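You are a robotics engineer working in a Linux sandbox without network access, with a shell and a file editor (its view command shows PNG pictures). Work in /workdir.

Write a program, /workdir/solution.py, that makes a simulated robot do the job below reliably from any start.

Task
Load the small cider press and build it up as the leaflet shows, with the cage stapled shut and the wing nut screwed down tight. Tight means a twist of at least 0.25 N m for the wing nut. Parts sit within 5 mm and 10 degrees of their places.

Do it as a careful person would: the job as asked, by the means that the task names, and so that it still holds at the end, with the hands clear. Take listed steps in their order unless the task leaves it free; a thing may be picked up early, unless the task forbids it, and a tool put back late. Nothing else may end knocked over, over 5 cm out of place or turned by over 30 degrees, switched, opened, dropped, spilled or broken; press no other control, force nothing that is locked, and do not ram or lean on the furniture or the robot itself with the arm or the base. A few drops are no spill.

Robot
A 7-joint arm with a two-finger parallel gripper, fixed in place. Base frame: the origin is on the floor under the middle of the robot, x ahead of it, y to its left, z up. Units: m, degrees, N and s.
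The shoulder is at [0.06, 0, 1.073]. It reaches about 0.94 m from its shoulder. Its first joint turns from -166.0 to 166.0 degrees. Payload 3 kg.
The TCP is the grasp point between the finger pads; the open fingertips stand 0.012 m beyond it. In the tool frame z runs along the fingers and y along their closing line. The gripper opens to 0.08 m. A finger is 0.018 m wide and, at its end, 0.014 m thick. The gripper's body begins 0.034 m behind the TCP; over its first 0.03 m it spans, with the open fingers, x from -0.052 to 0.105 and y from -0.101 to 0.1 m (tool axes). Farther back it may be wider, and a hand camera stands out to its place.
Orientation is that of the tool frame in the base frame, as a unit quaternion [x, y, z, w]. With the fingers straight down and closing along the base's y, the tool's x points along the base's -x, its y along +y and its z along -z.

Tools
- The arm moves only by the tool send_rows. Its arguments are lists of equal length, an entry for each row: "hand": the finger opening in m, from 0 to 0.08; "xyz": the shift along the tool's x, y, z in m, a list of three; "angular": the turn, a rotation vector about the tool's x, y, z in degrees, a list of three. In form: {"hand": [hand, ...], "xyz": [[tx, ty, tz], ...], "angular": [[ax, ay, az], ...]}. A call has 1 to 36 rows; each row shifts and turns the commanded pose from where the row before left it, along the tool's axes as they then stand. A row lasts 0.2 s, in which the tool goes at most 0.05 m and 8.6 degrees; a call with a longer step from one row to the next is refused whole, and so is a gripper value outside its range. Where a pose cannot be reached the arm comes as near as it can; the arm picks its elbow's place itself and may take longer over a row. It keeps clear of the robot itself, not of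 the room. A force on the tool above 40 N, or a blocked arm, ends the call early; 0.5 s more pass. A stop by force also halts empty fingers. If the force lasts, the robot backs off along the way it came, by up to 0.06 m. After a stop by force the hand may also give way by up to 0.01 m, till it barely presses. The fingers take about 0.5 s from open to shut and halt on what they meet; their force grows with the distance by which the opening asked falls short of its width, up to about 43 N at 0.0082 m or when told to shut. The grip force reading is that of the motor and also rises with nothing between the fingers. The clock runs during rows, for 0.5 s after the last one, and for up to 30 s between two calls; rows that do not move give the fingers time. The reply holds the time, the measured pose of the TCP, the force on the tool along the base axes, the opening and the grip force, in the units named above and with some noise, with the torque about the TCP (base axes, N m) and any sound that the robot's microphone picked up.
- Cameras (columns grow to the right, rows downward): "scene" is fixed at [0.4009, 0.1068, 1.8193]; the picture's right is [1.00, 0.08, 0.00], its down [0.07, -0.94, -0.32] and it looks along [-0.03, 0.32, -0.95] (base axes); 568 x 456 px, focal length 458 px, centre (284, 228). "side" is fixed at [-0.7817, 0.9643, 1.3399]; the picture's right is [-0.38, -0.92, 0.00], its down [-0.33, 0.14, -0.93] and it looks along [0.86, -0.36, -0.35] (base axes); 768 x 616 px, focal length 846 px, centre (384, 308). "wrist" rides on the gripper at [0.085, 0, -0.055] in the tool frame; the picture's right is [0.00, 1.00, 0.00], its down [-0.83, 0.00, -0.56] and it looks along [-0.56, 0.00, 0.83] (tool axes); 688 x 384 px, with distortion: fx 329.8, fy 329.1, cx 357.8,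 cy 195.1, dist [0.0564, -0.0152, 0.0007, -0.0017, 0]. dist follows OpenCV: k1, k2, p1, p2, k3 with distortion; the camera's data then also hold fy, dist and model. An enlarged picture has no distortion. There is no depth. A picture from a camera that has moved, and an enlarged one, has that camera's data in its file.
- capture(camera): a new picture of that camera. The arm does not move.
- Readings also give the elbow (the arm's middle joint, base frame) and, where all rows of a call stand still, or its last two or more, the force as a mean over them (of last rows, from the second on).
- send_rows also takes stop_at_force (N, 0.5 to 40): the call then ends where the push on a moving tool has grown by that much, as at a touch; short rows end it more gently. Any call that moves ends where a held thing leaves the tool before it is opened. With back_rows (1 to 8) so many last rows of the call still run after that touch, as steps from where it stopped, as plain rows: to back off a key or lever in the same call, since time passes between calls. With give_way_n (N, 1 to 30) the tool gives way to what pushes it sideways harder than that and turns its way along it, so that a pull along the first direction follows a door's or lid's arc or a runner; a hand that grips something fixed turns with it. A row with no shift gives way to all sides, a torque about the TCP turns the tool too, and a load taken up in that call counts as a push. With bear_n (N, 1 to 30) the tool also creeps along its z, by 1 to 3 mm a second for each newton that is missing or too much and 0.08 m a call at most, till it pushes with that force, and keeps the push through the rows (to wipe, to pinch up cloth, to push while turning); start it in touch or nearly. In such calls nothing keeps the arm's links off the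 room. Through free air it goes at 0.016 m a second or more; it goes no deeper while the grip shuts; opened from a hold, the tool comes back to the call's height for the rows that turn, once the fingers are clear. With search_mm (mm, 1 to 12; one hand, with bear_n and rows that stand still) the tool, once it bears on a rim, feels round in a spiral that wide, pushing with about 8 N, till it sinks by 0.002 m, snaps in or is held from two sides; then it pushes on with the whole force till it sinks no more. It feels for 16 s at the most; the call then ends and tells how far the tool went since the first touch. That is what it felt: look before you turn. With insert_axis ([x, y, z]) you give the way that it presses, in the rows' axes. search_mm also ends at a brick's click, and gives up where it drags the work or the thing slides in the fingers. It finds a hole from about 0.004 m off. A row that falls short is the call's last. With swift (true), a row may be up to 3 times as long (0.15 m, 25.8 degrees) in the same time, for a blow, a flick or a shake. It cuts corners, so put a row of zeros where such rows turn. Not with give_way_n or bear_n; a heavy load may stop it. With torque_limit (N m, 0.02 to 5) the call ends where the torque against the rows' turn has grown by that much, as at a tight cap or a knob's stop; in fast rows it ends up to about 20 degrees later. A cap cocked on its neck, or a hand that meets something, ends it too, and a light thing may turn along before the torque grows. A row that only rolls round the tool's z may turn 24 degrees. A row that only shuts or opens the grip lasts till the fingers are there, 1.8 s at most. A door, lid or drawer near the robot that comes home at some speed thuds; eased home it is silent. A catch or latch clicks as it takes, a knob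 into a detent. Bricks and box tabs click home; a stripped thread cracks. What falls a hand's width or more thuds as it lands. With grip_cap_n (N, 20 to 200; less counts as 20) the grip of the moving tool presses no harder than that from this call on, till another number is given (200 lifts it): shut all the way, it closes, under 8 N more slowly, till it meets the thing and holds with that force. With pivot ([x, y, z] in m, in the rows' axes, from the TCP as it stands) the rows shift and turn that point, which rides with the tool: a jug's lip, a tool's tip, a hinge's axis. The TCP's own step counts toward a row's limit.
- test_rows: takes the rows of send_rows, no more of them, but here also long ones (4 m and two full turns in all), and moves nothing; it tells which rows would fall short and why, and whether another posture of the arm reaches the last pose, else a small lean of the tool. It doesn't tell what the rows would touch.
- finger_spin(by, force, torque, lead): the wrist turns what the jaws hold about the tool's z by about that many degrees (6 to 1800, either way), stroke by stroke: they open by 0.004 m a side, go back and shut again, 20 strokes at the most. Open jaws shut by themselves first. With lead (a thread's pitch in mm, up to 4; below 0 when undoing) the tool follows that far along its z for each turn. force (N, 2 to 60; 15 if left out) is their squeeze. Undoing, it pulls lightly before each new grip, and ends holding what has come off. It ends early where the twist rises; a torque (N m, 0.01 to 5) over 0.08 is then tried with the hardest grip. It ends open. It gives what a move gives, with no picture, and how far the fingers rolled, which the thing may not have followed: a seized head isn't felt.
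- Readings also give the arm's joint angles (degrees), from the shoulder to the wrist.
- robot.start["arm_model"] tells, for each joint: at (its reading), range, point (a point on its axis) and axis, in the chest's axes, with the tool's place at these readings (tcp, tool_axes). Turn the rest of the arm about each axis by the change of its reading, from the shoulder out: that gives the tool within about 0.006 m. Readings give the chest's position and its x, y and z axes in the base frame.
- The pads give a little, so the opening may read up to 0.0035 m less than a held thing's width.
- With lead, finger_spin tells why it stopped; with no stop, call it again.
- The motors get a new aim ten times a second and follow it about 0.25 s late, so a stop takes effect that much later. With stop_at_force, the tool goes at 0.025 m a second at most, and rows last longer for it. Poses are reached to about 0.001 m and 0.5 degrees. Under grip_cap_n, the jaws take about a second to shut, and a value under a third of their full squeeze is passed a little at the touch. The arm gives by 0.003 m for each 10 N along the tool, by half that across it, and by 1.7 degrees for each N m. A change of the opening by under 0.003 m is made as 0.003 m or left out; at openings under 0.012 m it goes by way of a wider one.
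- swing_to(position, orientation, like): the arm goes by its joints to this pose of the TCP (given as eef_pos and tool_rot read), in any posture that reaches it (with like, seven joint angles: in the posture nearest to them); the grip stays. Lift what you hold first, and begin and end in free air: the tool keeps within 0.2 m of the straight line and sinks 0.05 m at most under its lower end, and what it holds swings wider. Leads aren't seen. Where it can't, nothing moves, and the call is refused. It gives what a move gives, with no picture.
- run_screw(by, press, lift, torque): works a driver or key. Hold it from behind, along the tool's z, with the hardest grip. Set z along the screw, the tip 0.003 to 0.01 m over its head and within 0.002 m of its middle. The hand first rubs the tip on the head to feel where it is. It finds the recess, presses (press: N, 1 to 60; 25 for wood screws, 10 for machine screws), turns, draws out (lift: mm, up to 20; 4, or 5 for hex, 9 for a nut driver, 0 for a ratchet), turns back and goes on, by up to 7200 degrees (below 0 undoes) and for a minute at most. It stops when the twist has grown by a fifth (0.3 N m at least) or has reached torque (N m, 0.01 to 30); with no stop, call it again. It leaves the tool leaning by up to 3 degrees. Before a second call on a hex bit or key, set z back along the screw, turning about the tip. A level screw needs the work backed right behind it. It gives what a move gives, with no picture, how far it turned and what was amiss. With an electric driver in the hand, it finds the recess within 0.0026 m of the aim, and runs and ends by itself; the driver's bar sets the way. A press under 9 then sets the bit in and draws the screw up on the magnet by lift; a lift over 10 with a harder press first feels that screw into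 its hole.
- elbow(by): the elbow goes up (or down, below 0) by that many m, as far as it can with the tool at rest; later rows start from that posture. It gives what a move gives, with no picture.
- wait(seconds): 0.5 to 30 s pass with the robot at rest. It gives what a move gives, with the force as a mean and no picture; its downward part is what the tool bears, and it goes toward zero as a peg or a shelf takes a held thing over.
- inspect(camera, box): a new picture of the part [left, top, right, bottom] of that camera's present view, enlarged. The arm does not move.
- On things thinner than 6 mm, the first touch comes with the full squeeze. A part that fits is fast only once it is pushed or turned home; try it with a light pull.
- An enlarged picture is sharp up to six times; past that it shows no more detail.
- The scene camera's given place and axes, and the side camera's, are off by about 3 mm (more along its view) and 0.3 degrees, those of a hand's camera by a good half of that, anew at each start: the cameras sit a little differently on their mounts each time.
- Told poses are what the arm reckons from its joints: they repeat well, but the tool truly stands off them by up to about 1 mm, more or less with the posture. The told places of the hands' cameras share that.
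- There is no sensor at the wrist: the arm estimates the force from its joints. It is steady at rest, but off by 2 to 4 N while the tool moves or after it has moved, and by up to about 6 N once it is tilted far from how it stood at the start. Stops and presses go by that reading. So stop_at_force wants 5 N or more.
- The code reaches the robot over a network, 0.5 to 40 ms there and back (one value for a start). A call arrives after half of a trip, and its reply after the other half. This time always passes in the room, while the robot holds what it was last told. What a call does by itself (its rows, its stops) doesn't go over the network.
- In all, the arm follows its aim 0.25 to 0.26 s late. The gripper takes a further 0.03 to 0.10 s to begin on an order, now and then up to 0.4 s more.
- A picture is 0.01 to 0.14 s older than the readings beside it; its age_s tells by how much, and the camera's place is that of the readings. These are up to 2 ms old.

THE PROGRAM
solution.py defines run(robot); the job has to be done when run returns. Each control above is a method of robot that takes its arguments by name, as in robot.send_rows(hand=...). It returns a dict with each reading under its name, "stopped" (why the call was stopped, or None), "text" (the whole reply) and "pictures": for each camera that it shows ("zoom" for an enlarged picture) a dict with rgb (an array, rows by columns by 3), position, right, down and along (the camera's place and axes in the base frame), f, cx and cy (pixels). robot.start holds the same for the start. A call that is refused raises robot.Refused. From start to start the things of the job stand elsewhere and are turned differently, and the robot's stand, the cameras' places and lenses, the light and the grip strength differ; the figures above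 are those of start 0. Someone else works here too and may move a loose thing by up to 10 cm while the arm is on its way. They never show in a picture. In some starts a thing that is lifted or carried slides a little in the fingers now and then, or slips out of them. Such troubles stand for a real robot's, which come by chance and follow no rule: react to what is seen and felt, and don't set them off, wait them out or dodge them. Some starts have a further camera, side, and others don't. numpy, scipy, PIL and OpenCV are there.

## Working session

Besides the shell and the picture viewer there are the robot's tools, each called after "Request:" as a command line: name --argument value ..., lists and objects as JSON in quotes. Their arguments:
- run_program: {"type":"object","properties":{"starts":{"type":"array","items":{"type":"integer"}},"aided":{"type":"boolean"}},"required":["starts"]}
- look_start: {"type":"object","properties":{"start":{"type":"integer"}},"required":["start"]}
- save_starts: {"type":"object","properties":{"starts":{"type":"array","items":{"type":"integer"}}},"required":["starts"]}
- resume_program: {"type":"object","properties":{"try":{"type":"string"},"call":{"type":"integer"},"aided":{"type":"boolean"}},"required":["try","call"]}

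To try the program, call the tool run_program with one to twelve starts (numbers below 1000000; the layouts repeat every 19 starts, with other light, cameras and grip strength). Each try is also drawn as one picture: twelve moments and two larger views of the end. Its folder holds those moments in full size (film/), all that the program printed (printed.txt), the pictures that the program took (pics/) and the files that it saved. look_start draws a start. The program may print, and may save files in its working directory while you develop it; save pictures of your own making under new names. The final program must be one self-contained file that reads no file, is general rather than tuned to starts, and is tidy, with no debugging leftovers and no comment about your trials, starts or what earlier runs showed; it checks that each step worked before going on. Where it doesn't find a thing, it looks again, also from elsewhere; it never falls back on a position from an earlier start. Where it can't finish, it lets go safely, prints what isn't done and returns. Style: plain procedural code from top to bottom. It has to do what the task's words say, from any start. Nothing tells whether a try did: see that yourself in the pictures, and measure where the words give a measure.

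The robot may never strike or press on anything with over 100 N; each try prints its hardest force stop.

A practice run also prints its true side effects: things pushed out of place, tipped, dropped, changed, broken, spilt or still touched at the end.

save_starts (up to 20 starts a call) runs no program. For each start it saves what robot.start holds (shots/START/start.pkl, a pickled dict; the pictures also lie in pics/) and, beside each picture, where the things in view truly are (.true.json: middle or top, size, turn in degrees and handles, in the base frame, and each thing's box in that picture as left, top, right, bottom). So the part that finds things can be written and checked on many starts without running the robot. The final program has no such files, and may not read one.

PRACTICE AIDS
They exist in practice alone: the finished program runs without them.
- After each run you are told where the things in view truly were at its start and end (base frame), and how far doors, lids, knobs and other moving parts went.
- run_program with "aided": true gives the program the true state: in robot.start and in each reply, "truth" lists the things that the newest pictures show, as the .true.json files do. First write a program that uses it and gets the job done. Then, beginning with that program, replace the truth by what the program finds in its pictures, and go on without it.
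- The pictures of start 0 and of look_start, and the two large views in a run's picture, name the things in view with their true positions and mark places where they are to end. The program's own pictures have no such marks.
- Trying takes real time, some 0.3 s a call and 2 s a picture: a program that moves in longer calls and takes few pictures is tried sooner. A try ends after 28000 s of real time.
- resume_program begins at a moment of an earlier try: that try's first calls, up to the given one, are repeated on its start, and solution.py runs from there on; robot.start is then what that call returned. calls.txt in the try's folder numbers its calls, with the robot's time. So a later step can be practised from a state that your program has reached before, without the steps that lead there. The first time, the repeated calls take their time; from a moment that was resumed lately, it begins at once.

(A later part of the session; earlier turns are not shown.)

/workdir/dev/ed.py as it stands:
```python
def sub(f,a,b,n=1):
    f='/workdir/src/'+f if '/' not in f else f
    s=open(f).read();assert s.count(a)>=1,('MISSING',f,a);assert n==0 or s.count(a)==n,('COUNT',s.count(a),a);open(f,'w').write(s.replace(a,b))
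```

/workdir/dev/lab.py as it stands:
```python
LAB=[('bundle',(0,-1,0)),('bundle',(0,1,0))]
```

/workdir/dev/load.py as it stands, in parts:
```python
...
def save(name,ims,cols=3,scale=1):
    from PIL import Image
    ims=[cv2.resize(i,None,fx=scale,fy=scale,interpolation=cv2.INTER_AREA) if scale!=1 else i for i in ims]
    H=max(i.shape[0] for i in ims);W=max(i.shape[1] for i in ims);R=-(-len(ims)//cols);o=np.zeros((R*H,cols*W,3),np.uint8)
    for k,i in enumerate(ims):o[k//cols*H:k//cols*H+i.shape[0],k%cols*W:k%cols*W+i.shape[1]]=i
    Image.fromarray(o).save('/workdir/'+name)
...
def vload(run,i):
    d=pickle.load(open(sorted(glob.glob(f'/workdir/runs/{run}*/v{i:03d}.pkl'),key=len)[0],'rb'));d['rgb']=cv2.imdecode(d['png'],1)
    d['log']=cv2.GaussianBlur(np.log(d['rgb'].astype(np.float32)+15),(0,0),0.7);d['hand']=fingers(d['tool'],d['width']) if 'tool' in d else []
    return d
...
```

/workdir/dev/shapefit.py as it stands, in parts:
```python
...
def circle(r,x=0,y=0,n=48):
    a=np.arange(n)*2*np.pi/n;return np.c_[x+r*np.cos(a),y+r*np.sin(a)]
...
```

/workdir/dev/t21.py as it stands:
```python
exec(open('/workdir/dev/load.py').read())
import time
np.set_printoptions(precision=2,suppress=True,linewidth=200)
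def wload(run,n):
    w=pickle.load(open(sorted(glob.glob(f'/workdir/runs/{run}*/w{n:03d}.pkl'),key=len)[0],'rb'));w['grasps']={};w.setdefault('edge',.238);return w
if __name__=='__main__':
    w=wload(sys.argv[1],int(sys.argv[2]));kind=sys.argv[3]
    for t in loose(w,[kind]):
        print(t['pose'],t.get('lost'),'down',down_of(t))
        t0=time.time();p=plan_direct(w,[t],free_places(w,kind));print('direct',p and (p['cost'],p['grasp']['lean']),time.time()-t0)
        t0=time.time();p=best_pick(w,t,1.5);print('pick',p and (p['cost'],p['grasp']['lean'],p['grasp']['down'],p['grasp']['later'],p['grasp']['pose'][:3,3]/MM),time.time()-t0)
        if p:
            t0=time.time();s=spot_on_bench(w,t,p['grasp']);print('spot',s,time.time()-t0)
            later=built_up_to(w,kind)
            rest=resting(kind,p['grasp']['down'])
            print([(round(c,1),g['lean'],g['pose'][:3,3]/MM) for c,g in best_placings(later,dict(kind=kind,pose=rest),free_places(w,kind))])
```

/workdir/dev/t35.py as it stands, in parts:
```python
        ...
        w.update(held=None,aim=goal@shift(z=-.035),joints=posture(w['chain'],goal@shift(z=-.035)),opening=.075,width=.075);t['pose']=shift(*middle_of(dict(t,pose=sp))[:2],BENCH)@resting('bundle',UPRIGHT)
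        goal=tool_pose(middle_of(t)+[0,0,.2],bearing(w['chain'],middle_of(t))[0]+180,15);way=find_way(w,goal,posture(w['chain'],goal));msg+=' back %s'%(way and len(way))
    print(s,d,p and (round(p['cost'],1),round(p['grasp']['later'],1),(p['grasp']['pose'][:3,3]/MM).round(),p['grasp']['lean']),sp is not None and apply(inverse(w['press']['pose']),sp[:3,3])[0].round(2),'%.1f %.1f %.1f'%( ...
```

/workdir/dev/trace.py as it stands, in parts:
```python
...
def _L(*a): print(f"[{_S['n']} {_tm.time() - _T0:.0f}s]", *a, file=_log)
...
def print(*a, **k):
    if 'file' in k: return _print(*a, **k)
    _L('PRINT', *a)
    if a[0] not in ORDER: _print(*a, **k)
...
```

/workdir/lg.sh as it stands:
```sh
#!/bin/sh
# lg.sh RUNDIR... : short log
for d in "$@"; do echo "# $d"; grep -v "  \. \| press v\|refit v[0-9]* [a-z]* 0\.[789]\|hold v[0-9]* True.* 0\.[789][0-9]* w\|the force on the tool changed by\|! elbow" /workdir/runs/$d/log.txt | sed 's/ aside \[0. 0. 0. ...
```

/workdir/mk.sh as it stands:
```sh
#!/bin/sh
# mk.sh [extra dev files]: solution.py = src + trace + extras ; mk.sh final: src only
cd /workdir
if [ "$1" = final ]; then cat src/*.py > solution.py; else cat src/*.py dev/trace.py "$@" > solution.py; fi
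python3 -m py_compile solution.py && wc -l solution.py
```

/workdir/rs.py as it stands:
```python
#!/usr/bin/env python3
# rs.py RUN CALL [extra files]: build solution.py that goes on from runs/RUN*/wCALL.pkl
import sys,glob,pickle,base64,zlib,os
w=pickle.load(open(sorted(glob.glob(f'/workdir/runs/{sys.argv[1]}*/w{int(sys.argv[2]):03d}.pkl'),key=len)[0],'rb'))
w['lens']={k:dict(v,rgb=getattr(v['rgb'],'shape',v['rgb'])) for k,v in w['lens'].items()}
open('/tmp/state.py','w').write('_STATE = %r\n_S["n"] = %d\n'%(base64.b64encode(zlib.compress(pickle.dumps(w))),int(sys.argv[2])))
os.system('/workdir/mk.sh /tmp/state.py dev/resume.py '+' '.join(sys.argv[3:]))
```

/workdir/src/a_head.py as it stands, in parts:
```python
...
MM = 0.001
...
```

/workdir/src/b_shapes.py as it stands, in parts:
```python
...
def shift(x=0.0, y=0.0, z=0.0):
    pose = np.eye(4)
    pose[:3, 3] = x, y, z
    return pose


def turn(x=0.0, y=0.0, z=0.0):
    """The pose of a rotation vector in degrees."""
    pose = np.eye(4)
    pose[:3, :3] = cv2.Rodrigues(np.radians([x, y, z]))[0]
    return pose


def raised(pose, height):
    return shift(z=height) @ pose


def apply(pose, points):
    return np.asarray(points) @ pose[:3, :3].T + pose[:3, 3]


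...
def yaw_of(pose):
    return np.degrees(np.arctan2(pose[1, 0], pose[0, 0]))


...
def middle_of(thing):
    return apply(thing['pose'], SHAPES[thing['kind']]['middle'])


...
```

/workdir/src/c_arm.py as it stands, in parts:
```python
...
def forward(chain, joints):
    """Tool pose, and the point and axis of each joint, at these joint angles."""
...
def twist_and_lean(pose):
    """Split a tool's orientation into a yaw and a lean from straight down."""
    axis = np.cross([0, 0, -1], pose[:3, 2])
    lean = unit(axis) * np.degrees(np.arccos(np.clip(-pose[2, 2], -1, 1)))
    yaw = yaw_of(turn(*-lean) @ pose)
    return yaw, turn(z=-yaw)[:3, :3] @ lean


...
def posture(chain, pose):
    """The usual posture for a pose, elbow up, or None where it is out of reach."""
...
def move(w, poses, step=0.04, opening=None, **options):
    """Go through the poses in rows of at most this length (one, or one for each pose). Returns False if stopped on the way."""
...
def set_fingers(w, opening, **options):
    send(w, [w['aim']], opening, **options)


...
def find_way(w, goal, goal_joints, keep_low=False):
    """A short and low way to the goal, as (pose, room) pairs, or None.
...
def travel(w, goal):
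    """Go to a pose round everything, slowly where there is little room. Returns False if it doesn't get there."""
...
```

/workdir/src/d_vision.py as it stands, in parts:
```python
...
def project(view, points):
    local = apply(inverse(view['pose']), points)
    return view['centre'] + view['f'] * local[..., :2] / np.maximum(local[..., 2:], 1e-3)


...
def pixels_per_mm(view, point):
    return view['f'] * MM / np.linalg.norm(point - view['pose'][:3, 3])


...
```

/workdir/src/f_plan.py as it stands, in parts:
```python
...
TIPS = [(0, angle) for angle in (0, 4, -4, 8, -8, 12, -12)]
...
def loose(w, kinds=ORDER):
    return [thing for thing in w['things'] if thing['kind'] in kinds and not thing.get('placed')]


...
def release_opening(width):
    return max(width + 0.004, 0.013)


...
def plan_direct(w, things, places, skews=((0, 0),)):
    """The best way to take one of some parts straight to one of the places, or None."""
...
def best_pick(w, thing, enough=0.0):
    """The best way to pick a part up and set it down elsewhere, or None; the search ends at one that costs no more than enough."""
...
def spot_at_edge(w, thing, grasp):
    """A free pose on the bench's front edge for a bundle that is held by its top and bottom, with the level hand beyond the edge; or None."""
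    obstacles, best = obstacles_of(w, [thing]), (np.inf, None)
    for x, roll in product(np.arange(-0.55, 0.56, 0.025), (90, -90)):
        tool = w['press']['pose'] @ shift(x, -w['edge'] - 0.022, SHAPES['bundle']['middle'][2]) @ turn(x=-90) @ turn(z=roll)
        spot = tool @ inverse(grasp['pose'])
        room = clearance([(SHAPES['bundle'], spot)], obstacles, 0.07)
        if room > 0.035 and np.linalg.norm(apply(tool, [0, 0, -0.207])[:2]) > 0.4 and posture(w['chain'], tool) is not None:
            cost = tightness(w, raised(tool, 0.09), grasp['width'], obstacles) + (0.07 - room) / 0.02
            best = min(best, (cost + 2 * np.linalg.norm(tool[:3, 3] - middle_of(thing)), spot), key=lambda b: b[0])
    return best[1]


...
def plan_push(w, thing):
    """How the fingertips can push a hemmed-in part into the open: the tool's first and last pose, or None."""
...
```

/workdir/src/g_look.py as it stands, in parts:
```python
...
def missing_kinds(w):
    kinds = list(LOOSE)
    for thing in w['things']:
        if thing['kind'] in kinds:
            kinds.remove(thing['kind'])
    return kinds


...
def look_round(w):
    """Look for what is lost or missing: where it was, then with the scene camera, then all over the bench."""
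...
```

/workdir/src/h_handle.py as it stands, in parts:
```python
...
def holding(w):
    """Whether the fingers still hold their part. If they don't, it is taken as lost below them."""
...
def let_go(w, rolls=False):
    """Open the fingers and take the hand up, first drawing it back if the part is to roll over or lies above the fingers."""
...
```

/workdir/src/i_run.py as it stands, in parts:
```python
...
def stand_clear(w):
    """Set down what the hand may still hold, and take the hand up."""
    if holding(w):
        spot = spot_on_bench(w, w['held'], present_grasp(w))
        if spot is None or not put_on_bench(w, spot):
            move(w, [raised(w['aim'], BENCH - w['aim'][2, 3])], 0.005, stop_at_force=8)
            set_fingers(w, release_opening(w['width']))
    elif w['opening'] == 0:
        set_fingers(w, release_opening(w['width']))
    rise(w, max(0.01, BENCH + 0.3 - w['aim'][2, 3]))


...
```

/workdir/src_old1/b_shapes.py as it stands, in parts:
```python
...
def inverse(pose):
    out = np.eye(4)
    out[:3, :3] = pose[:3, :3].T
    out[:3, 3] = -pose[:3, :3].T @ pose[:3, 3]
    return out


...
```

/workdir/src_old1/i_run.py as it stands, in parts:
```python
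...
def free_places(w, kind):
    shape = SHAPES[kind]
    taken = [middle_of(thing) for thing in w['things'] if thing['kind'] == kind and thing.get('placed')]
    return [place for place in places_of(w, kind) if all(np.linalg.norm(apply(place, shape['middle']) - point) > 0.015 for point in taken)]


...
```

```bash
cd /workdir && sed -n '/== bench/,$p' runs/045_start32/log.txt | cut -c1-200 | head -40
```

```text
[53 110s] == bench [ 0.65 -0.1 ]
[54 116s]   . 15 rows err [-0.6 -0.4  0.2] 0.3 z 121.1 F [-1.7  5.4  0.8] M [-0.37  0.1  -0.74] w 0.062 q [ -31   35   -3  128  103   89 -163]
[55 122s]   . 15 rows err [ 0.6 -0.3 -0.2] 0.2 z 35.7 F [-1.8  4.9  0.4] M [-0.4   0.16 -0.76] w 0.062 q [ -31   49   -2  120  103   90 -168]
[56 126s]   . 9 rows err [ 0.3 -0.5 -0.8] 0.2 z 35.5 F [-1.5  2.9  0.9] M [-0.27 -0.06 -0.55] w 0.062 q [ -30   49   -1  119  105   88 -168]
[57 127s]   . 1 rows err [ 0.9 -0.6 -0.7] 0.2 z 35.6 F [-1.9  4.7  0.8] M [-0.24  0.03 -0.83] w 0.062 q [ -30   49   -1  119  105   88 -168]
[58 129s]   . 5 rows err [ 0.4 -0.4 -0.7] 0.1 z 60.6 F [-3.3  5.8 -0.4] M [-0.22 -0.08 -1.02] w 0.062 q [ -30   45   -1  122  105   88 -167]
[59 131s]   . 4 rows err [ 0.7 -0.1 -1.5] 0.2 z 124.8 F [-1.4  6.3  1.1] M [-0.27  0.1  -0.88] w 0.062 q [ -30   35   -1  127  105   87 -162]
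[59 131s] == bench [ 0.65 -0.1 ]
[60 133s]   . 1 rows err [-0.1 -0.4 -0.5] 0.0 z 120.5 F [-1.7  3.7  0.1] M [-0.29  0.11 -0.8 ] w 0.062 q [ -31   35   -2  128  102   88 -163]
[61 139s]   . 15 rows err [ 1.1 -0.3 -0.8] 0.1 z 35.2 F [-1.5  4.5  0.5] M [-0.19  0.27 -0.62] w 0.062 q [ -30   48   -3  120  103   90 -168]
[62 143s]   . 9 rows err [ 0.8 -0.2 -0.8] 0.1 z 35.2 F [-2.6  2.6  0.4] M [-0.26  0.22 -0.87] w 0.062 q [ -29   49   -2  119  105   88 -168]
[63 144s]   . 1 rows err [ 1.2  0.  -0.3] 0.0 z 35.7 F [-1.2  6.1  0.3] M [-0.3   0.17 -0.79] w 0.062 q [ -29   49   -2  119  105   88 -168]
[64 146s]   . 5 rows err [ 0.8  0.  -1.4] 0.1 z 59.6 F [-1.4  3.8 -0.8] M [-0.25 -0.08 -0.84] w 0.062 q [ -29   45   -2  122  104   88 -166]
[65 148s]   . 4 rows err [ 0.6  0.1 -1.9] 0.1 z 124.1 F [-0.6  4.9  0.7] M [-0.41  0.08 -0.77] w 0.062 q [ -29   34   -2  127  104   86 -162]
[65 148s] PRINT Not done: a bundle cannot be set down. Still to be fitted: bundle, cage, staple, board, block, plate, nut.
[65 148s] == bench [ 0.65 -0.1 ]
[66 150s]   . 1 rows err [ 1.   0.  -1.3] 0.2 z 119.7 F [-2.2  5.   0.8] M [-0.31 -0.08 -0.99] w 0.062 q [ -30   35   -3  128  102   88 -163]
[67 156s]   . 15 rows err [ 1.1  0.1 -1.9] 0.1 z 34.1 F [-2.9  4.4  0.2] M [-0.25  0.07 -0.85] w 0.062 q [ -31   49   -2  120  103   89 -168]
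[68 160s]   . 9 rows err [ 0.5 -0.1 -1.8] 0.2 z 34.2 F [-2.3  4.3 -0.1] M [-0.48 -0.18 -0.79] w 0.062 q [ -29   49   -1  119  105   87 -168]
[69 161s]   . 1 rows err [ 1.2 -0.2 -1.9] 0.1 z 34.1 F [-2.1  4.7  0.9] M [-0.46  0.   -0.82] w 0.062 q [ -30   49   -1  119  104   88 -168]
[70 163s]   . 5 rows err [ 0.8  0.2 -2. ] 0.1 z 59.0 F [-1.6  4.9 -0.1] M [-0.26  0.   -0.92] w 0.062 q [ -30   45   -1  122  104   87 -167]
[71 165s]   . 4 rows err [ 0.5 -0.1 -2. ] 0.1 z 124.0 F [-1.6  3.1  1.3] M [-0.35  0.06 -0.94] w 0.062 q [ -30   34   -1  127  104   86 -162]
[72 173s]   ! send_rows {'stop_at_force': 8} ['stopped in row 21: the force on the tool changed by as much as was asked']
[72 173s]   . 26 rows err [ 1.3  0.8 33.4] 0.1 z 33.4 F [-2.5  5.1  2.3] M [-0.37  0.14 -0.74] w 0.062 q [ -30   49   -1  119  104   88 -168]
[73 174s]   . 1 rows err [-0.3 -1.   0. ] 0.0 z 33.4 F [-1.99  5.08  1.85] M [-0.26  0.01 -0.77] w 0.066 q [ -30   49   -1  119  104   88 -168]
[74 175s]   . 5 rows err [-0.9 -0.8 -0.2] 0.0 z 58.2 F [-1.7  5.   2.4] M [-0.23 -0.07 -0.86] w 0.066 q [ -30   45   -1  122  104   87 -167]
[75 177s]   . 13 rows err [-1.1 -0.5  0.6] 0.1 z 300.6 F [-1.7  5.7  2.6] M [-0.42  0.07 -0.99] w 0.066 q [ -29    8   -1  135  102   81 -144]
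[75 177s] end 132.5
```

View /workdir/runs/045_start32/film.png

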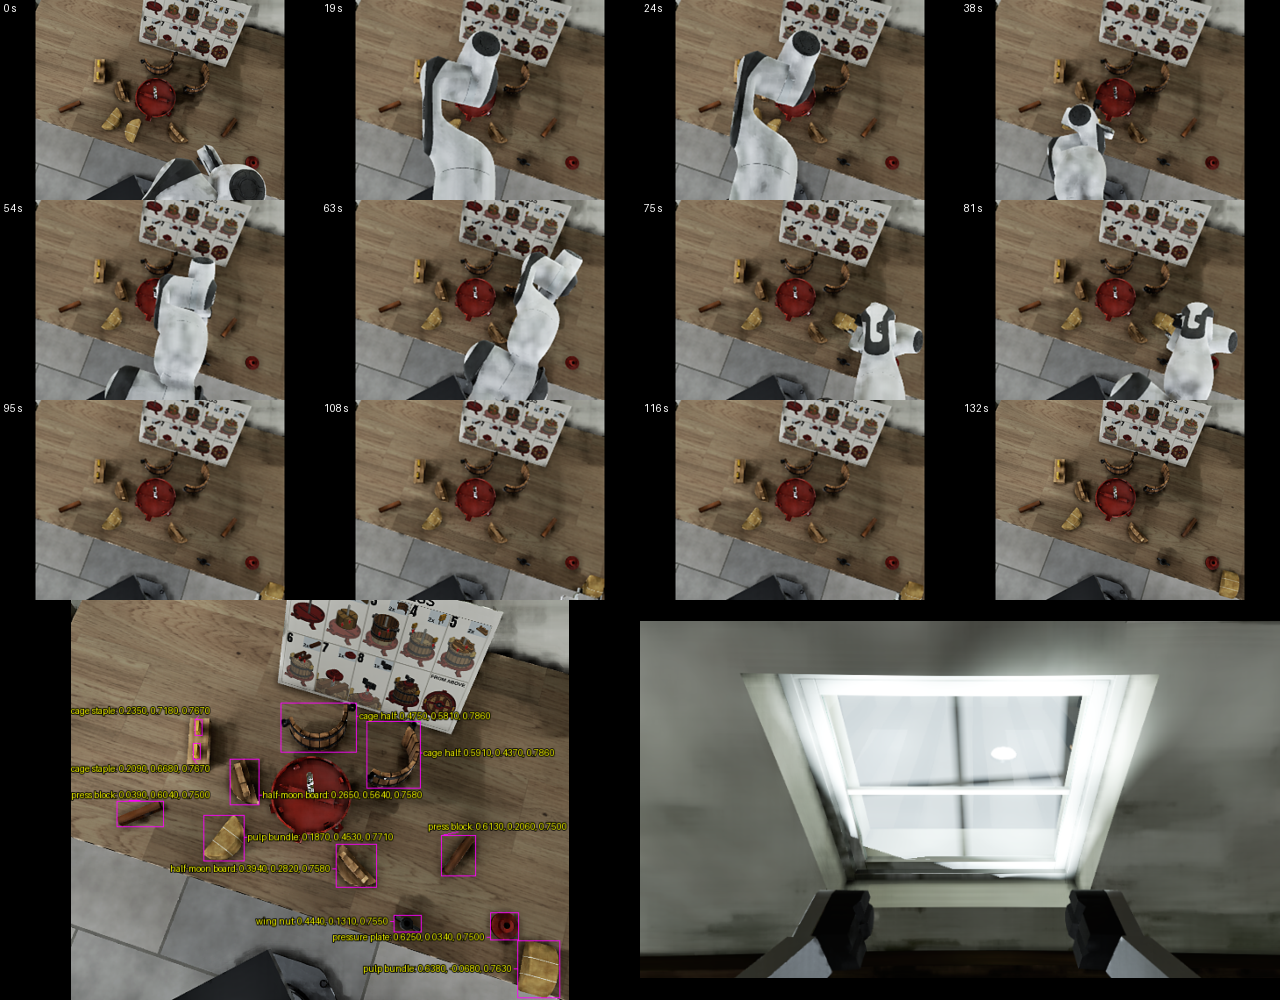

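```bash
cd /workdir && export OMP_NUM_THREADS=1 OPENBLAS_NUM_THREADS=1 && sed -n 54,60p runs/045_start32/calls.txt | cut -c1-220; cat > /tmp/t.py <<'E'
exec(open('/workdir/dev/t21.py').read().split("if __name__")[0])
w=wload('045_start32',41);P=w['press']['pose'];print(w['edge'],P[:3,3],yaw_of(P))
print(apply(inverse(P),[0.638,-0.068,.763]))
for q in ([-31,49,-2,120,103,90,-168],[-30,49,-1,119,105,88,-168]):
    print(apply(inverse(P),forward(w['chain'],np.array(q,float))[0][:3,3]))
v=vload('045_start32',1);print(v['rgb'].shape)
im=v['rgb'].copy()
for x in np.arange(-.6,.6,.02):
    cv2.circle(im,tuple(project(v,apply(P,[x,-w['edge'],0])).astype(int)),2,(0,255,0),-1)
save('a.png',[im],1,.8)
E
python3 /tmp/t.py
```

```text
54 90.6 s send_rows
55 94.6 s send_rows
56 96.9 s send_rows
57 97.6 s send_rows
58 99.1 s send_rows
59 100.5 s send_rows
60 101.4 s send_rows
0.2380000000000001 [0.39 0.46 0.74] -45.076695493387994
[ 0.55 -0.2   0.02]
[ 0.55 -0.26  0.03]
[ 0.55 -0.24  0.03]
(866, 1079, 3)
```

View /workdir/a.png

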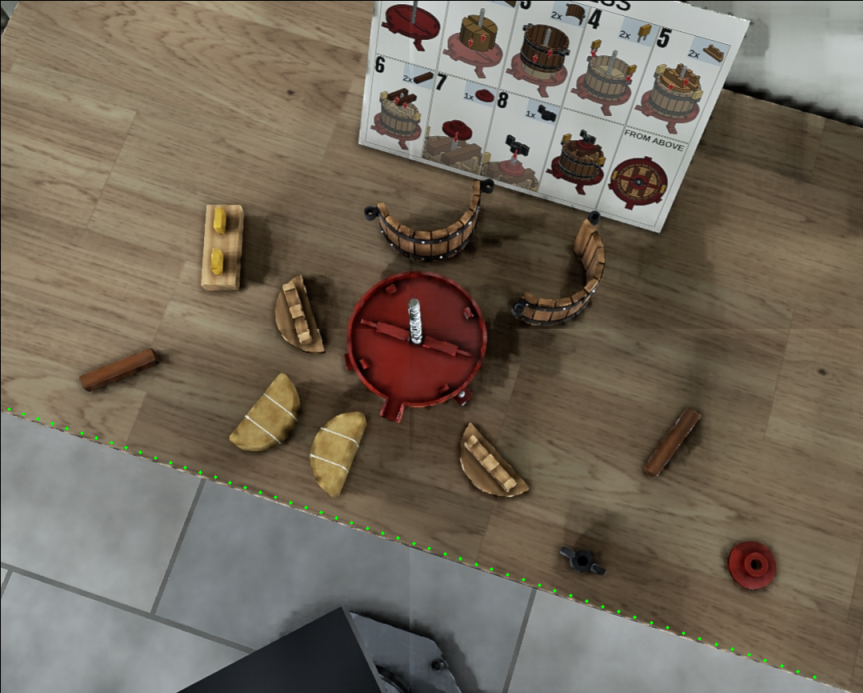

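```bash
cd /workdir && cat dev/resume.py && cat > dev/x_edge.py <<'E'


def build(w):
    P = w['press']['pose']
    look_round(w) if missing_kinds(w) else None
    for x in (0.45,):
        tool = P @ shift(x, -w['edge'] - 0.022, 0.031) @ turn(x=-90) @ turn(z=90)
        if posture(w['chain'], tool) is None: tool = tool @ turn(z=180)
        set_fingers(w, 0.062)
        _L('go', travel(w, raised(tool, 0.09)))
        for dz in (0.005, -0.005, -0.015):
            move(w, [raised(tool, dz)], 0.006, stop_at_force=10)
            r = move(w, [w['aim'] @ shift(z=0.03)], 0.003, stop_at_force=7)
            _L('probe', dz, r, (apply(inverse(P), apply(w['tool'], [0, 0, .012])) / MM).round(1), w['force'])
            move(w, [raised(tool, dz)], 0.006)
        move(w, [raised(tool, 0.03)], 0.006)
        for y in (0.015, 0.02, 0.03, 0.04):
            t = tool @ shift(z=y)
            move(w, [raised(t, 0.03)], 0.006, stop_at_force=10)
            r = move(w, [raised(t, 0.0)], 0.003, stop_at_force=7)
            _L('down', y, r, (apply(inverse(P), apply(w['tool'], [0, 0, .012])) / MM).round(1), w['force'])
            move(w, [raised(t, 0.03)], 0.006)
E
./rs.py 045_start32 41 dev/x_edge.py
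```

```text
# ---- development: go on from a saved state
def _resume(robot):
    import base64, zlib
    w = _pk.loads(zlib.decompress(base64.b64decode(_STATE))); w.update(robot=robot, grasps={}, doubts=0, dropped=True)
    for lens in w['lens'].values(): lens['rgb'] = np.zeros(lens['rgb'], np.uint8)
    try: RESUME_AT(w)
    except RuntimeError as trouble: print('Not done:', trouble)
    stand_clear(w)
RESUME_AT = lambda w: build(w)
_run = _resume
2178 solution.py
```

Request:
resume_program --try "045_start32" --call 41 --aided true

```text
start 32: the program ran to its end; ended at 121 s after 29 calls; force stops 0; side effects: none; picture: runs/046_start32/film.png
truly, at the start (base frame, m): pulp bundle middle [0.187, 0.453, 0.771], turned -153.0 degrees; cage half middle [0.475, 0.581, 0.786], turned 167.0 degrees; cage staple middle [0.209, 0.668, 0.767], turned -28.0 degrees; half-moon board middle [0.265, 0.564, 0.758], turned 82.0 degrees; press block middle [0.039, 0.604, 0.75], turned -94.0 degrees; pulp bundle middle [0.237, 0.384, 0.771], turned 43.0 degrees; cage half middle [0.591, 0.437, 0.786], turned -156.0 degrees; cage staple middle [0.235, 0.718, 0.767], turned -28.0 degrees; half-moon board middle [0.394, 0.282, 0.758], turned 105.0 degrees; press block middle [0.613, 0.206, 0.75], turned -65.0 degrees; pressure plate middle [0.625, 0.034, 0.75], turned 119.0 degrees; wing nut middle [0.444, 0.131, 0.755], turned 124.0 degrees
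truly, at the end (base frame, m): pulp bundle middle [0.187, 0.453, 0.771], turned -153.0 degrees; cage half middle [0.475, 0.581, 0.786], turned 167.0 degrees; cage staple middle [0.209, 0.668, 0.767], turned -28.0 degrees; half-moon board middle [0.265, 0.564, 0.758], turned 82.0 degrees; press block middle [0.039, 0.604, 0.75], turned -94.0 degrees; pulp bundle middle [0.531, 0.269, 0.763], turned 121.0 degrees; cage half middle [0.591, 0.437, 0.786], turned -156.0 degrees; cage staple middle [0.235, 0.718, 0.767], turned -28.0 degrees; half-moon board middle [0.394, 0.282, 0.758], turned 105.0 degrees; press block middle [0.613, 0.206, 0.75], turned -65.0 degrees; pressure plate middle [0.625, 0.034, 0.75], turned 119.0 degrees; wing nut middle [0.444, 0.131, 0.755], turned 124.0 degrees
```

```bash
cd /workdir && grep "probe\|down\|go \|Trace\|Error" runs/046_start32/log.txt | cut -c1-200
```

```text
[46 79s] go True
[48 84s] probe 0.005 True [ 449.7 -217.5   36.1] [-2.1  4.1  2.1]
[51 88s] probe -0.005 True [ 449.4 -218.    26.1] [-1.9  4.   2.6]
[54 92s] probe -0.015 True [ 450.2 -217.3   15.8] [-2.   4.7  2.5]
[58 98s] down 0.015 True [ 450.2 -233.1   30.4] [-1.2  5.8  3.3]
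[61 102s] down 0.02 True [ 449.9 -227.3   30.8] [-1.8  5.6  3.3]
[64 106s] down 0.03 True [ 449.8 -217.8   30.6] [-1.4  5.   3.1]
[67 111s] down 0.04 True [ 450.  -207.5   30.4] [-0.1  3.6  3.8]
```

```bash
cd /workdir && export OMP_NUM_THREADS=1 OPENBLAS_NUM_THREADS=1 && python3 - <<'E'
import sys; sys.path.insert(0,'/workdir/dev')
from ed import sub
sub('f_plan.py','''0.025), (90, -90)):''','''0.025), (0, 180)):''')
sub('dev/t35.py',"way=find_way(w,goal,posture(w['chain'],goal));","gj=posture(w['chain'],goal);way=gj is not None and find_way(w,goal,gj);")
E
(python3 dev/t35.py 0 0 1 2 3 4 > /tmp/o1 2>&1 & python3 dev/t35.py 0 5 6 7 8 9 > /tmp/o2 2>&1 &  python3 dev/t35.py 0 10 11 12 13 15 > /tmp/o3 2>&1; wait); cat /tmp/o1 /tmp/o2 /tmp/o3 | sed 's/np.float64//g; s/array//g' | cut -c1-170; ./mk.sh dev/lab.py dev/x_drop.py
```

```text
0 (0, -1, 0) ((1.1), (0.8), ([33., 33., 31.]), 45) 0.52 1.3 0.3 0.5 way 27 low True top 0.12 q [-25.  27.   3. 145. 113.  86. -83.] back 18
0 (0, 1, 0) ((0.9), (0.6), ([33., 19., 31.]), 38) 0.49 1.2 0.3 0.4 way 18 low True top 0.12 q [-25.  27.   3. 145. 113.  86. -83.] back 18
1 (0, -1, 0) ((1.1), (0.8), ([-33.,  33.,  31.]), 45) -0.5 1.6 0.2 0.4 way 35 low True top 0.12 q [ 128.   42.   -3.  112.  -98.   84. -115.] back 35
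1 (0, 1, 0) ((0.9), (0.6), ([-33.,  19.,  31.]), 38) -0.51 1.9 0.1 0.5 way 31 low True top 0.12 q [ 128.   40.   -3.  117.  -98.   84. -112.] back 35
2 (0, -1, 0) ((2.0), (1.0), ([33., 35., 31.]), -38) 0.53 1.2 0.3 0.3 way 38 low True top 0.12 q [-119.   33.    3.  132.  108.   83.  -76.] back 15
2 (0, 1, 0) ((0.9), (0.6), ([-33.,  19.,  31.]), 38) 0.49 1.1 0.3 0.4 way 29 low True top 0.12 q [-119.   33.    3.  132.  108.   83.  -76.] back 18
3 (0, -1, 0) ((1.4), (1.0), ([33., 35., 31.]), -38) 0.35 1.1 0.3 0.3 way 29 low True top 0.12 q [-33.  27.   3. 144. 104.  87. -82.] back 17
3 (0, 1, 0) ((0.4), 0.0, ([-33.,  19.,  31.]), 52) 0.31 1.3 0.2 0.4 way 40 low True top 0.12 q [-33.  27.   3. 144. 104.  87. -82.] back 18
4 (0, -1, 0) ((1.1), (0.8), ([-33.,  33.,  31.]), 45) -0.4 1.3 0.2 0.3 way 17 low True top 0.12 q [ 126.   33.   -3.  130. -101.   85.   74.] back 16
4 (0, 1, 0) ((0.9), (0.6), ([33., 19., 31.]), 38) -0.51 2.8 0.2 0.8 way 67 low True top 0.16 q [ 128.   40.   -3.  117.  -98.   84. -112.] back 35
5 (0, -1, 0) ((1.1), (0.8), ([-33.,  33.,  31.]), 45) 0.35 1.3 0.3 0.3 way 18 low True top 0.12 q [  1.  41.   3. 114.  92.  87. -66.] back 15
5 (0, 1, 0) ((1.2), (0.1), ([-33.,  19.,  31.]), 45) 0.31 1.5 0.2 0.4 way 32 low True top 0.12 q [  1.  41.   3. 114.  92.  87. -66.] back 15
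6 (0, -1, 0) ((1.1), (0.8), ([-33.,  33.,  31.]), 45) -0.28 1.7 0.3 0.3 way 17 low True top 0.12 q [ 119.   33.   -3.  132. -108.   83.   76.] back 17
6 (0, 1, 0) ((0.9), (0.6), ([-33.,  19.,  31.]), 38) -0.24 1.9 0.4 0.4 way 18 low True top 0.12 q [ 119.   33.   -3.  132. -108.   83.   76.] back 19
7 (0, -1, 0) ((1.1), (0.8), ([33., 33., 31.]), 45) 0.37 1.4 0.3 0.3 way 17 low True top 0.12 q [-25.  27.   3. 145. 113.  86. -83.] back 18
7 (0, 1, 0) ((0.9), (0.6), ([-33.,  19.,  31.]), -38) 0.41 1.5 0.3 0.5 way 41 low True top 0.12 q [-25.  27.   3. 145. 113.  86. -83.] back 19
8 (0, -1, 0) ((1.1), (0.8), ([-33.,  33.,  31.]), 45) -0.35 1.8 0.5 0.5 way 24 low True top 0.12 q [  66.   29.   -3.  140. -116.   84.   81.] back 18
8 (0, 1, 0) ((10.1), (10.0), ([-33.,  19.,  31.]), 9) 0.27 2.0 1.0 0.5 way 22 low True top 0.12 q [-19.  56.   0.  72.   6.  59.  36.] back False
9 (0, -1, 0) ((1.1), (0.8), ([33., 33., 31.]), 45) -0.3 1.2 0.4 0.3 way 19 low True top 0.12 q [  66.   29.   -3.  140. -116.   84.   81.] back 18
9 (0, 1, 0) ((0.9), (0.6), ([33., 19., 31.]), 38) 0.41 1.0 0.3 0.2 way 19 low True top 0.12 q [-69.  32.   3. 133. 113.  82. -77.] back 19
10 (0, -1, 0) ((1.1), (0.8), ([-33.,  33.,  31.]), 45) -0.47 1.4 0.2 0.8 way 63 low True top 0.16 q [ 115.   38.   -4.  120. -111.   80. -109.] back 39
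10 (0, 1, 0) ((0.9), (0.6), ([33., 19., 31.]), 38) -0.51 1.4 0.2 0.8 way 54 low True top 0.16 q [ 115.   38.   -4.  120. -111.   80. -109.] back 38
11 (0, -1, 0) ((2.5), (1.4), ([-33.,  33.,  31.]), 38) -0.36 1.4 0.4 0.4 way 36 low True top 0.12 q [ 120.   34.   -3.  128. -107.   83. -106.] back 36
11 (0, 1, 0) ((0.9), (0.6), ([-33.,  19.,  31.]), 38) -0.29 1.3 0.2 0.3 way 18 low True top 0.12 q [ 119.   33.   -3.  132. -108.   83.   76.] back 19
12 (0, -1, 0) ((1.1), (0.8), ([33., 33., 31.]), 45) 0.55 1.6 0.3 0.3 way 20 low True top 0.12 q [-30.  36.   3. 125. 106.  83. -73.] back 15
12 (0, 1, 0) ((0.9), (0.6), ([-33.,  19.,  31.]), 38) 0.51 1.4 0.3 0.3 way 23 low True top 0.12 q [-30.  36.   3. 125. 106.  83. -73.] back 16
13 (0, -1, 0) ((1.1), (0.2), ([33., 33., 31.]), 52) -0.44 2.0 0.2 0.6 way 62 low True top 0.12 q [ 128.   42.   -3.  112.  -98.   84. -115.] back 36
13 (0, 1, 0) ((10.2), (10.0), ([ 0., 18., 31.]), 17) 0.25 2.0 0.3 0.3 way 16 low True top 0.12 q [ 29.  32.   0. 116.  10.  48.  20.] back 7
15 (0, -1, 0) ((1.1), (0.8), ([-33.,  33.,  31.]), 45) -0.4 1.3 0.2 0.3 way 19 low True top 0.12 q [132.  33.  -3. 132. -94.  87.  75.] back 16
15 (0, 1, 0) ((0.9), (0.6), ([33., 19., 31.]), 38) 0.36 2.0 0.2 0.2 way 18 low True top 0.12 q [-41.  27.   3. 146.  96.  88. -83.] back 15
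2193 solution.py
```

Request:
run_program --starts '[32]' --aided true

```text
start 32: the program ran to its end; ended at 204 s after 120 calls; force stops 0; side effects: none; picture: runs/047_start32/film.png
truly, at the start (base frame, m): pulp bundle middle [0.187, 0.453, 0.771], turned -153.0 degrees; cage half middle [0.475, 0.581, 0.786], turned 167.0 degrees; cage staple middle [0.209, 0.668, 0.767], turned -28.0 degrees; half-moon board middle [0.265, 0.564, 0.758], turned 82.0 degrees; press block middle [0.039, 0.604, 0.75], turned -94.0 degrees; pulp bundle middle [0.237, 0.384, 0.771], turned 43.0 degrees; cage half middle [0.591, 0.437, 0.786], turned -156.0 degrees; cage staple middle [0.235, 0.718, 0.767], turned -28.0 degrees; half-moon board middle [0.394, 0.282, 0.758], turned 105.0 degrees; press block middle [0.613, 0.206, 0.75], turned -65.0 degrees; pressure plate middle [0.625, 0.034, 0.75], turned 119.0 degrees; wing nut middle [0.444, 0.131, 0.755], turned 124.0 degrees
truly, at the end (base frame, m): pulp bundle middle [-0.101, 0.634, 0.771], turned 98.0 degrees; cage half middle [0.475, 0.581, 0.786], turned 167.0 degrees; cage staple middle [0.209, 0.668, 0.767], turned -28.0 degrees; half-moon board middle [0.265, 0.564, 0.758], turned 82.0 degrees; press block middle [0.039, 0.604, 0.75], turned -94.0 degrees; pulp bundle middle [0.613, -0.091, 0.771], turned -8.0 degrees; cage half middle [0.591, 0.437, 0.786], turned -156.0 degrees; cage staple middle [0.235, 0.718, 0.767], turned -28.0 degrees; half-moon board middle [0.394, 0.282, 0.758], turned 105.0 degrees; press block middle [0.613, 0.206, 0.75], turned -65.0 degrees; pressure plate middle [0.625, 0.034, 0.75], turned 119.0 degrees; wing nut middle [0.444, 0.131, 0.755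], turned 124.0 degrees; staple block middle [0.222, 0.693, 0.753], turned -28.0 degrees
lab bundle (0, -1, 0) steps 1 fallen False
lab bundle (0, 1, 0) steps 1 fallen False
The press is built up and the wing nut is tight.
```

```bash
cd /workdir && W=190 ./lg.sh 047_start32 | grep -v "nut gap\|found v[0-9]* \[\]" | tail -40;  sed -n '/== bench/,$p' runs/047_start32/log.txt | cut -c1-200 | head -14
```

```text
# 047_start32
20 survey ['pr', 'le', 'pl', 'bu', 'bu', 'ho', 'bo', 'bo', 'ca', 'ca', 'bl', 'bl', 'nu', 'st', 'st'] mount [ 1.1 -0.7 -1.2] [ 0.  0. -0.]
20 LAB topple bundle (0, -1, 0)
20 == pick bundle [0.237, 0.383, 0.771] at [ 0. 31. 52.] lean 0 cost 1.0
37 == look round ['bundle']
40 found v8 [('bundle', [0.528, 0.263, 0.763], -60, None)]
40 LAB lies bundle [ 0. -1. -0.] [0.528, 0.263, 0.763] truth ([0.529, 0.264, 0.763], [0.74, 0.786], 119.0)
40 == pick bundle [0.528, 0.263, 0.763] at [33. 35. 31.] lean -38 cost 1.4
53 == bench [ 0.61 -0.07]
61 == look round ['bundle']
65 found v12 [('bundle', [0.613, -0.092, 0.771], 172, None)]
65 LAB lies bundle [ 0.  0. -1.] [0.613, -0.092, 0.771] truth ([0.613, -0.091, 0.771], [0.74, 0.802], -8.0)
65 lab bundle (0, -1, 0) steps 1 fallen False
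65 LAB topple bundle (0, 1, 0)
65 == pick bundle [0.187, 0.451, 0.771] at [ 0. 31. 52.] lean 17 cost 0.2
84 == look round ['bundle']
87 found v16 [('bundle', [0.528, 0.243, 0.763], -1, None)]
87 LAB lies bundle [ 0.  1. -0.] [0.528, 0.243, 0.763] truth ([0.528, 0.243, 0.763], [0.74, 0.786], 179.0)
87 == pick bundle [0.528, 0.243, 0.763] at [33. 19. 31.] lean 38 cost 0.9
94 refit v18 bundle 0.63 [0.5 0.  0.1] [ 0.  -0.1  0. ]
100 == bench [-0.14  0.62]
111 == look round ['bundle']
118 found v20 [('bundle', [-0.1, 0.634, 0.771], -81, None)]
118 LAB lies bundle [ 0.  0. -1.] [-0.1, 0.634, 0.771] truth ([-0.101, 0.634, 0.771], [0.74, 0.802], 98.0)
118 lab bundle (0, 1, 0) steps 1 fallen False
118 The press is built up and the wing nut is tight.
120 end 204.4
[53 88s] == bench [ 0.61 -0.07]
[54 96s]   . 22 rows err [ 1.4 -0.1  1.1] 0.2 z 121.6 F [-1.8  4.4 -0.4] M [-0.18 -0.05 -0.87] w 0.062 q [-22  33 -10 133 106  91 -73]
[55 103s]   . 15 rows err [ 0.6 -1.2 -0.4] 0.2 z 35.1 F [-2.   4.8  1.8] M [-0.48  0.15 -0.84] w 0.062 q [-23  47 -10 124 107  94 -79]
[56 105s]   ! send_rows {'stop_at_force': 7} ['stopped in row 6: the force on the tool changed by as much as was asked']
[56 105s]   . 9 rows err [-11.8 -12.7   0. ] 0.3 z 35.4 F [-1.3  3.3 -0.5] M [-0.19 -0.02 -0.82] w 0.062 q [-22  47  -9 124 108  93 -78]
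[57 107s]   ! send_rows {'stop_at_force': 6} ['stopped in row 4: the force on the tool changed by as much as was asked']
[57 107s]   . 4 rows err [0.4 0.3 1.1] 0.0 z 30.5 F [-2.3  5.4  1.9] M [-0.13 -0.02 -0.95] w 0.062 q [-22  48  -9 124 108  93 -79]
[58 107s]   . 1 rows err [0.  0.  0.1] 0.0 z 30.6 F [-2.15  5.36  1.75] M [-0.15 -0.05 -0.93] w 0.0752 q [-22  48  -9 124 108  93 -79]
[59 109s]   . 7 rows err [-0.5  0.5  0.5] 0.1 z 31.3 F [-2.3  3.1  2. ] M [-0.27  0.1  -0.76] w 0.0752 q [-24  48 -11 125 104  96 -80]
[60 109s]   . 5 rows err [-0.7  0.2 -0.4] 0.1 z 55.4 F [-1.4  4.5  2.4] M [-0.18  0.09 -0.99] w 0.0752 q [-24  44 -12 128 104  95 -78]
[61 110s]   . 4 rows err [-0.8  0.8 -0.6] 0.0 z 120.2 F [-2.8  4.7  2.2] M [-0.14  0.12 -0.67] w 0.0752 q [-24  33 -12 134 103  93 -74]
[61 110s] == look round ['bundle'] t 105.2
[62 111s]   . 5 rows err [0.1 0.6 0. ] 0.1 z 145.8 F [-1.7  4.1  2.7] M [-0.22  0.05 -0.92] w 0.0752 q [-23  28 -13 135 102  92 -71]
[63 111s]   . 1 rows err [-0.2  0.5 -0.3] 0.2 z 159.7 F [-1.7  3.7  2.3] M [-0.28  0.04 -0.86] w 0.0752 q [-23  26 -13 136 102  91 -70]
```

```bash
cd /workdir && export OMP_NUM_THREADS=1 OPENBLAS_NUM_THREADS=1 && cat > /tmp/t.py <<'E'
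exec(open('/workdir/dev/load.py').read())
ims=[]
for i,pt in ((5,[.237,.383,.771]),(13,[.187,.451,.771]),(12,[.613,-.092,.771]),(20,[-.1,.634,.771]),(9,[.528,.263,.763]),(17,[.528,.243,.763])):
    v=vload('047_start32',i);c=project(v,np.array(pt)).astype(int);h=int(80*pixels_per_mm(v,np.array(pt)))
    im=cv2.copyMakeBorder(v['rgb'],300,300,300,300,0)[c[1]+300-h:c[1]+300+h,c[0]+300-h:c[0]+300+h];ims.append(cv2.resize(im,(360,360),interpolation=cv2.INTER_CUBIC))
save('a.png',ims,3)
E
python3 /tmp/t.py; python3 - <<'E'
import json
t=json.load(open('/workdir/shots/0/pics/000_scene.true.json'))
print([k for k in t]); print([x for x in t['things'] if 'bundle' in x['name']][0])
E
```

```text
['time_s', 'things']
{'name': 'pulp bundle', 'centre': [0.225, 0.496, 0.771], 'size': [0.107, 0.046, 0.062], 'yaw': 134.0, 'tilt': 0, 'foot_top_z': [0.74, 0.802], 'box': [212, 184, 245, 224]}
```

View /workdir/a.png

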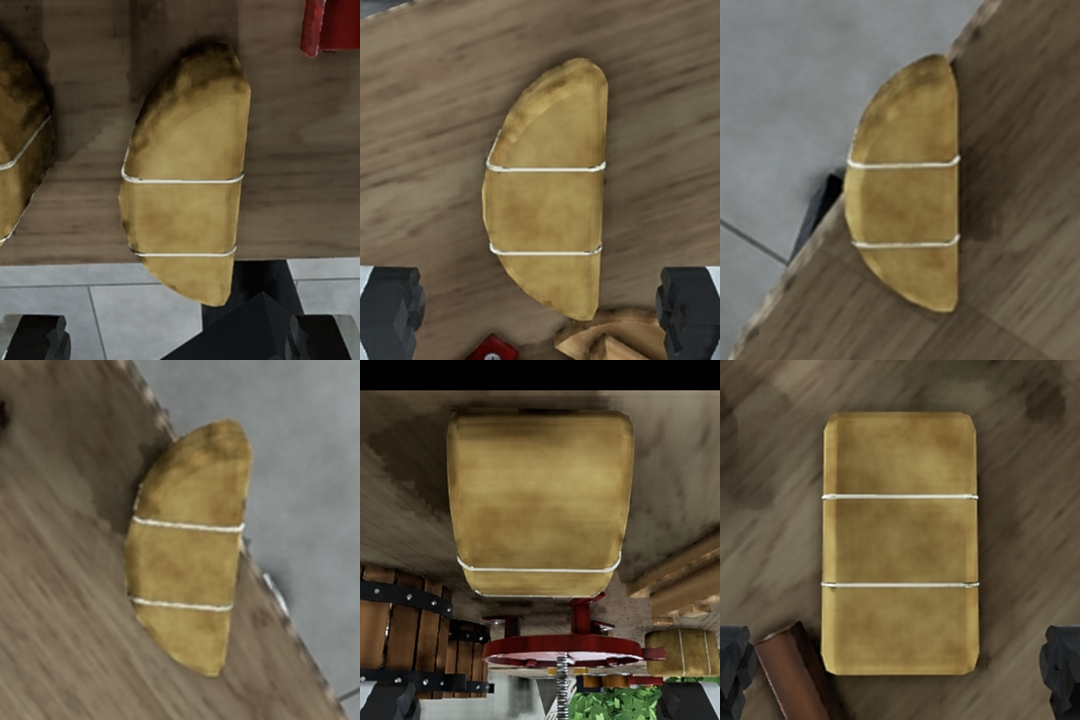

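```bash
cd /workdir && export OMP_NUM_THREADS=1 OPENBLAS_NUM_THREADS=1 && cat > /tmp/t.py <<'E'
exec(open('/workdir/dev/t21.py').read().split("if __name__")[0])
w=wload('044_start53',171);t=loose(w,['staple'])[0];t0=time.time();p=plan_push(w,t);print(time.time()-t0)
for T in p: print((apply(inverse(w['press']['pose']),T[:3,3])/MM).round(),twist_and_lean(T))
print(apply(inverse(w['press']['pose']),middle_of(t))/MM)
t['pose']=shift(*(p[1]-p[0])[:3,3])@t['pose'];q=plan_direct(w,[t],free_places(w,'staple'),TIPS);print(q and q['cost']);q=best_pick(w,t,1.5);print(q and q['cost'])
E
python3 /tmp/t.py; python3 - <<'E'
import sys; sys.path.insert(0,'/workdir/dev')
from ed import sub
sub('dev/resume.py',"doubts=0, dropped=True)","doubts=0, dropped=True); w.setdefault('edge', .238)")
sub('i_run.py','''stop_at_force=8)
            set_fingers(w, release_opening(w['width']))
''','''stop_at_force=8)
            if holding(w):
                let_go(w)
''')
E
./rs.py 044_start53 168
```

```text
0.38824963569641113
[109.  68.  17.] (np.float64(-1.2372351651196661e-15), array([-0., 20.,  0.]))
[170. 128.  17.] (np.float64(-1.2372351651196661e-15), array([-0., 20.,  0.]))
[128.64  87.54   4.98]
None
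11.893879172193536
2157 solution.py
```

Request:
resume_program --try "044_start53" --call 168

```text
start 53: the program ran to its end; ended at 690 s after 282 calls; force stops 0; side effects: none; picture: runs/048_start53/film.png
truly, at the start (base frame, m): pulp bundle middle [0.165, 0.557, 0.771], turned 38.0 degrees; cage half middle [0.335, 0.6, 0.786], turned -140.0 degrees; cage staple middle [0.14, 0.67, 0.767], turned -15.0 degrees; half-moon board middle [0.401, 0.528, 0.758], turned -139.0 degrees; press block middle [0.012, 0.635, 0.75], turned -66.0 degrees; pulp bundle middle [0.43, 0.219, 0.771], turned 100.0 degrees; cage half middle [0.547, 0.362, 0.786], turned 61.0 degrees; cage staple middle [0.154, 0.724, 0.767], turned -15.0 degrees; half-moon board middle [0.568, 0.17, 0.758], turned 52.0 degrees; press block middle [0.63, 0.05, 0.75], turned 25.0 degrees; pressure plate middle [0.808, 0.202, 0.75], turned 64.0 degrees; wing nut middle [0.682, 0.211, 0.755], turned 163.0 degrees; staple block middle [0.147, 0.697, 0.753], turned -15.0 degrees
truly, at the end (base frame, m): pulp bundle middle [0.411, 0.411, 0.815], turned -44.0 degrees; cage half middle [0.363, 0.364, 0.83], turned 135.0 degrees; cage staple middle [0.442, 0.335, 0.871], turned -47.0 degrees; half-moon board middle [0.412, 0.411, 0.864], turned -45.0 degrees; press block middle [0.377, 0.402, 0.888], turned -46.0 degrees; pulp bundle middle [0.367, 0.366, 0.815], turned 135.0 degrees; cage half middle [0.414, 0.414, 0.83], turned -45.0 degrees; cage staple middle [0.335, 0.443, 0.871], turned -46.0 degrees; half-moon board middle [0.367, 0.366, 0.864], turned 135.0 degrees; press block middle [0.404, 0.375, 0.888], turned 134.0 degrees; pressure plate middle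 [0.389, 0.389, 0.908], turned 80.0 degrees; wing nut middle [0.389, 0.389, 0.934], turned 154.0 degrees; leaflet middle [0.601, 0.676, 0.873], turned -41.0 degrees
```

```bash
cd /workdir && W=170 ./lg.sh 048_start53 | grep -v "nut gap\|found v[0-9]* \[\]" | grep -v "down -\?[01]\.\| True \[" | tail -40
```

```text
# 048_start53
168 == look round ['staple'] t None
171 refit v1 staple 0 [ 0. -0.  0.] [-0. -0. -0.]
171 refit v1 staple 0 [ 0. -0.  0.] [-0. -0. -0.]
171 refit v1 staple 0 [-0.  0.  0.] [-0.  0.  0.]
171 found v1 [('staple', [0.542, 0.359, 0.745], 80, None)]
181 == look round ['staple']
187 refit v2 staple 0 [ 0. -0.  0.] [-0. -0. -0.]
187 refit v2 staple 0 [ 0. -0.  0.] [-0. -0. -0.]
187 refit v2 staple 0 [-0.  0.  0.] [-0.  0.  0.]
187 found v2 [('staple', [0.622, 0.362, 0.745], -139, None)]
187 == pick staple [0.622, 0.362, 0.745] at [-10.  -0.  15.] lean 38 cost 11.8
196 == bench [0.56 0.28]
207 == pick staple [0.56, 0.279, 0.745] at [-10.   0.  15.] lean -24 cost 2.7
231 == pick board [0.569, 0.17, 0.758] at [19. 25. 32.] lean 17 cost 1.5
251 == pick board [0.402, 0.528, 0.758] at [-19.  25.  32.] lean 17 cost 2.1
272 == pick block [0.633, 0.049, 0.75] at [  0. -38.  20.] lean 0 cost 0.9
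295 == pick block [0.012, 0.634, 0.75] at [  0. -38.  20.] lean 0 cost 0.8
317 == pick plate [0.81, 0.202, 0.751] at [ 0.  0. 22.] lean 0 cost 0.2
337 == pick nut [0.684, 0.21, 0.755] at [ 0.  0. 16.] lean 0 cost 0.0
356 == screw
439   ! send_rows {'torque_limit': 0.45} ['stopped in row 15: the torque grew by the amount asked']
444 tighten True -0.06
450 end 689.9
```

```bash
cd /workdir && wc -l src/*.py | tail -1 && ./mk.sh && grep -h "left the tool" runs/0[34]*_start*/log.txt | grep -o "row [0-9]*" | sort -k2 -n | uniq -c | tr '\n' ';'
```

```text
  2079 total
2143 solution.py
      1 row 3;      1 row 4;      1 row 5;      1 row 6;      2 row 7;      1 row 9;      1 row 10;      1 row 12;      1 row 27;
```

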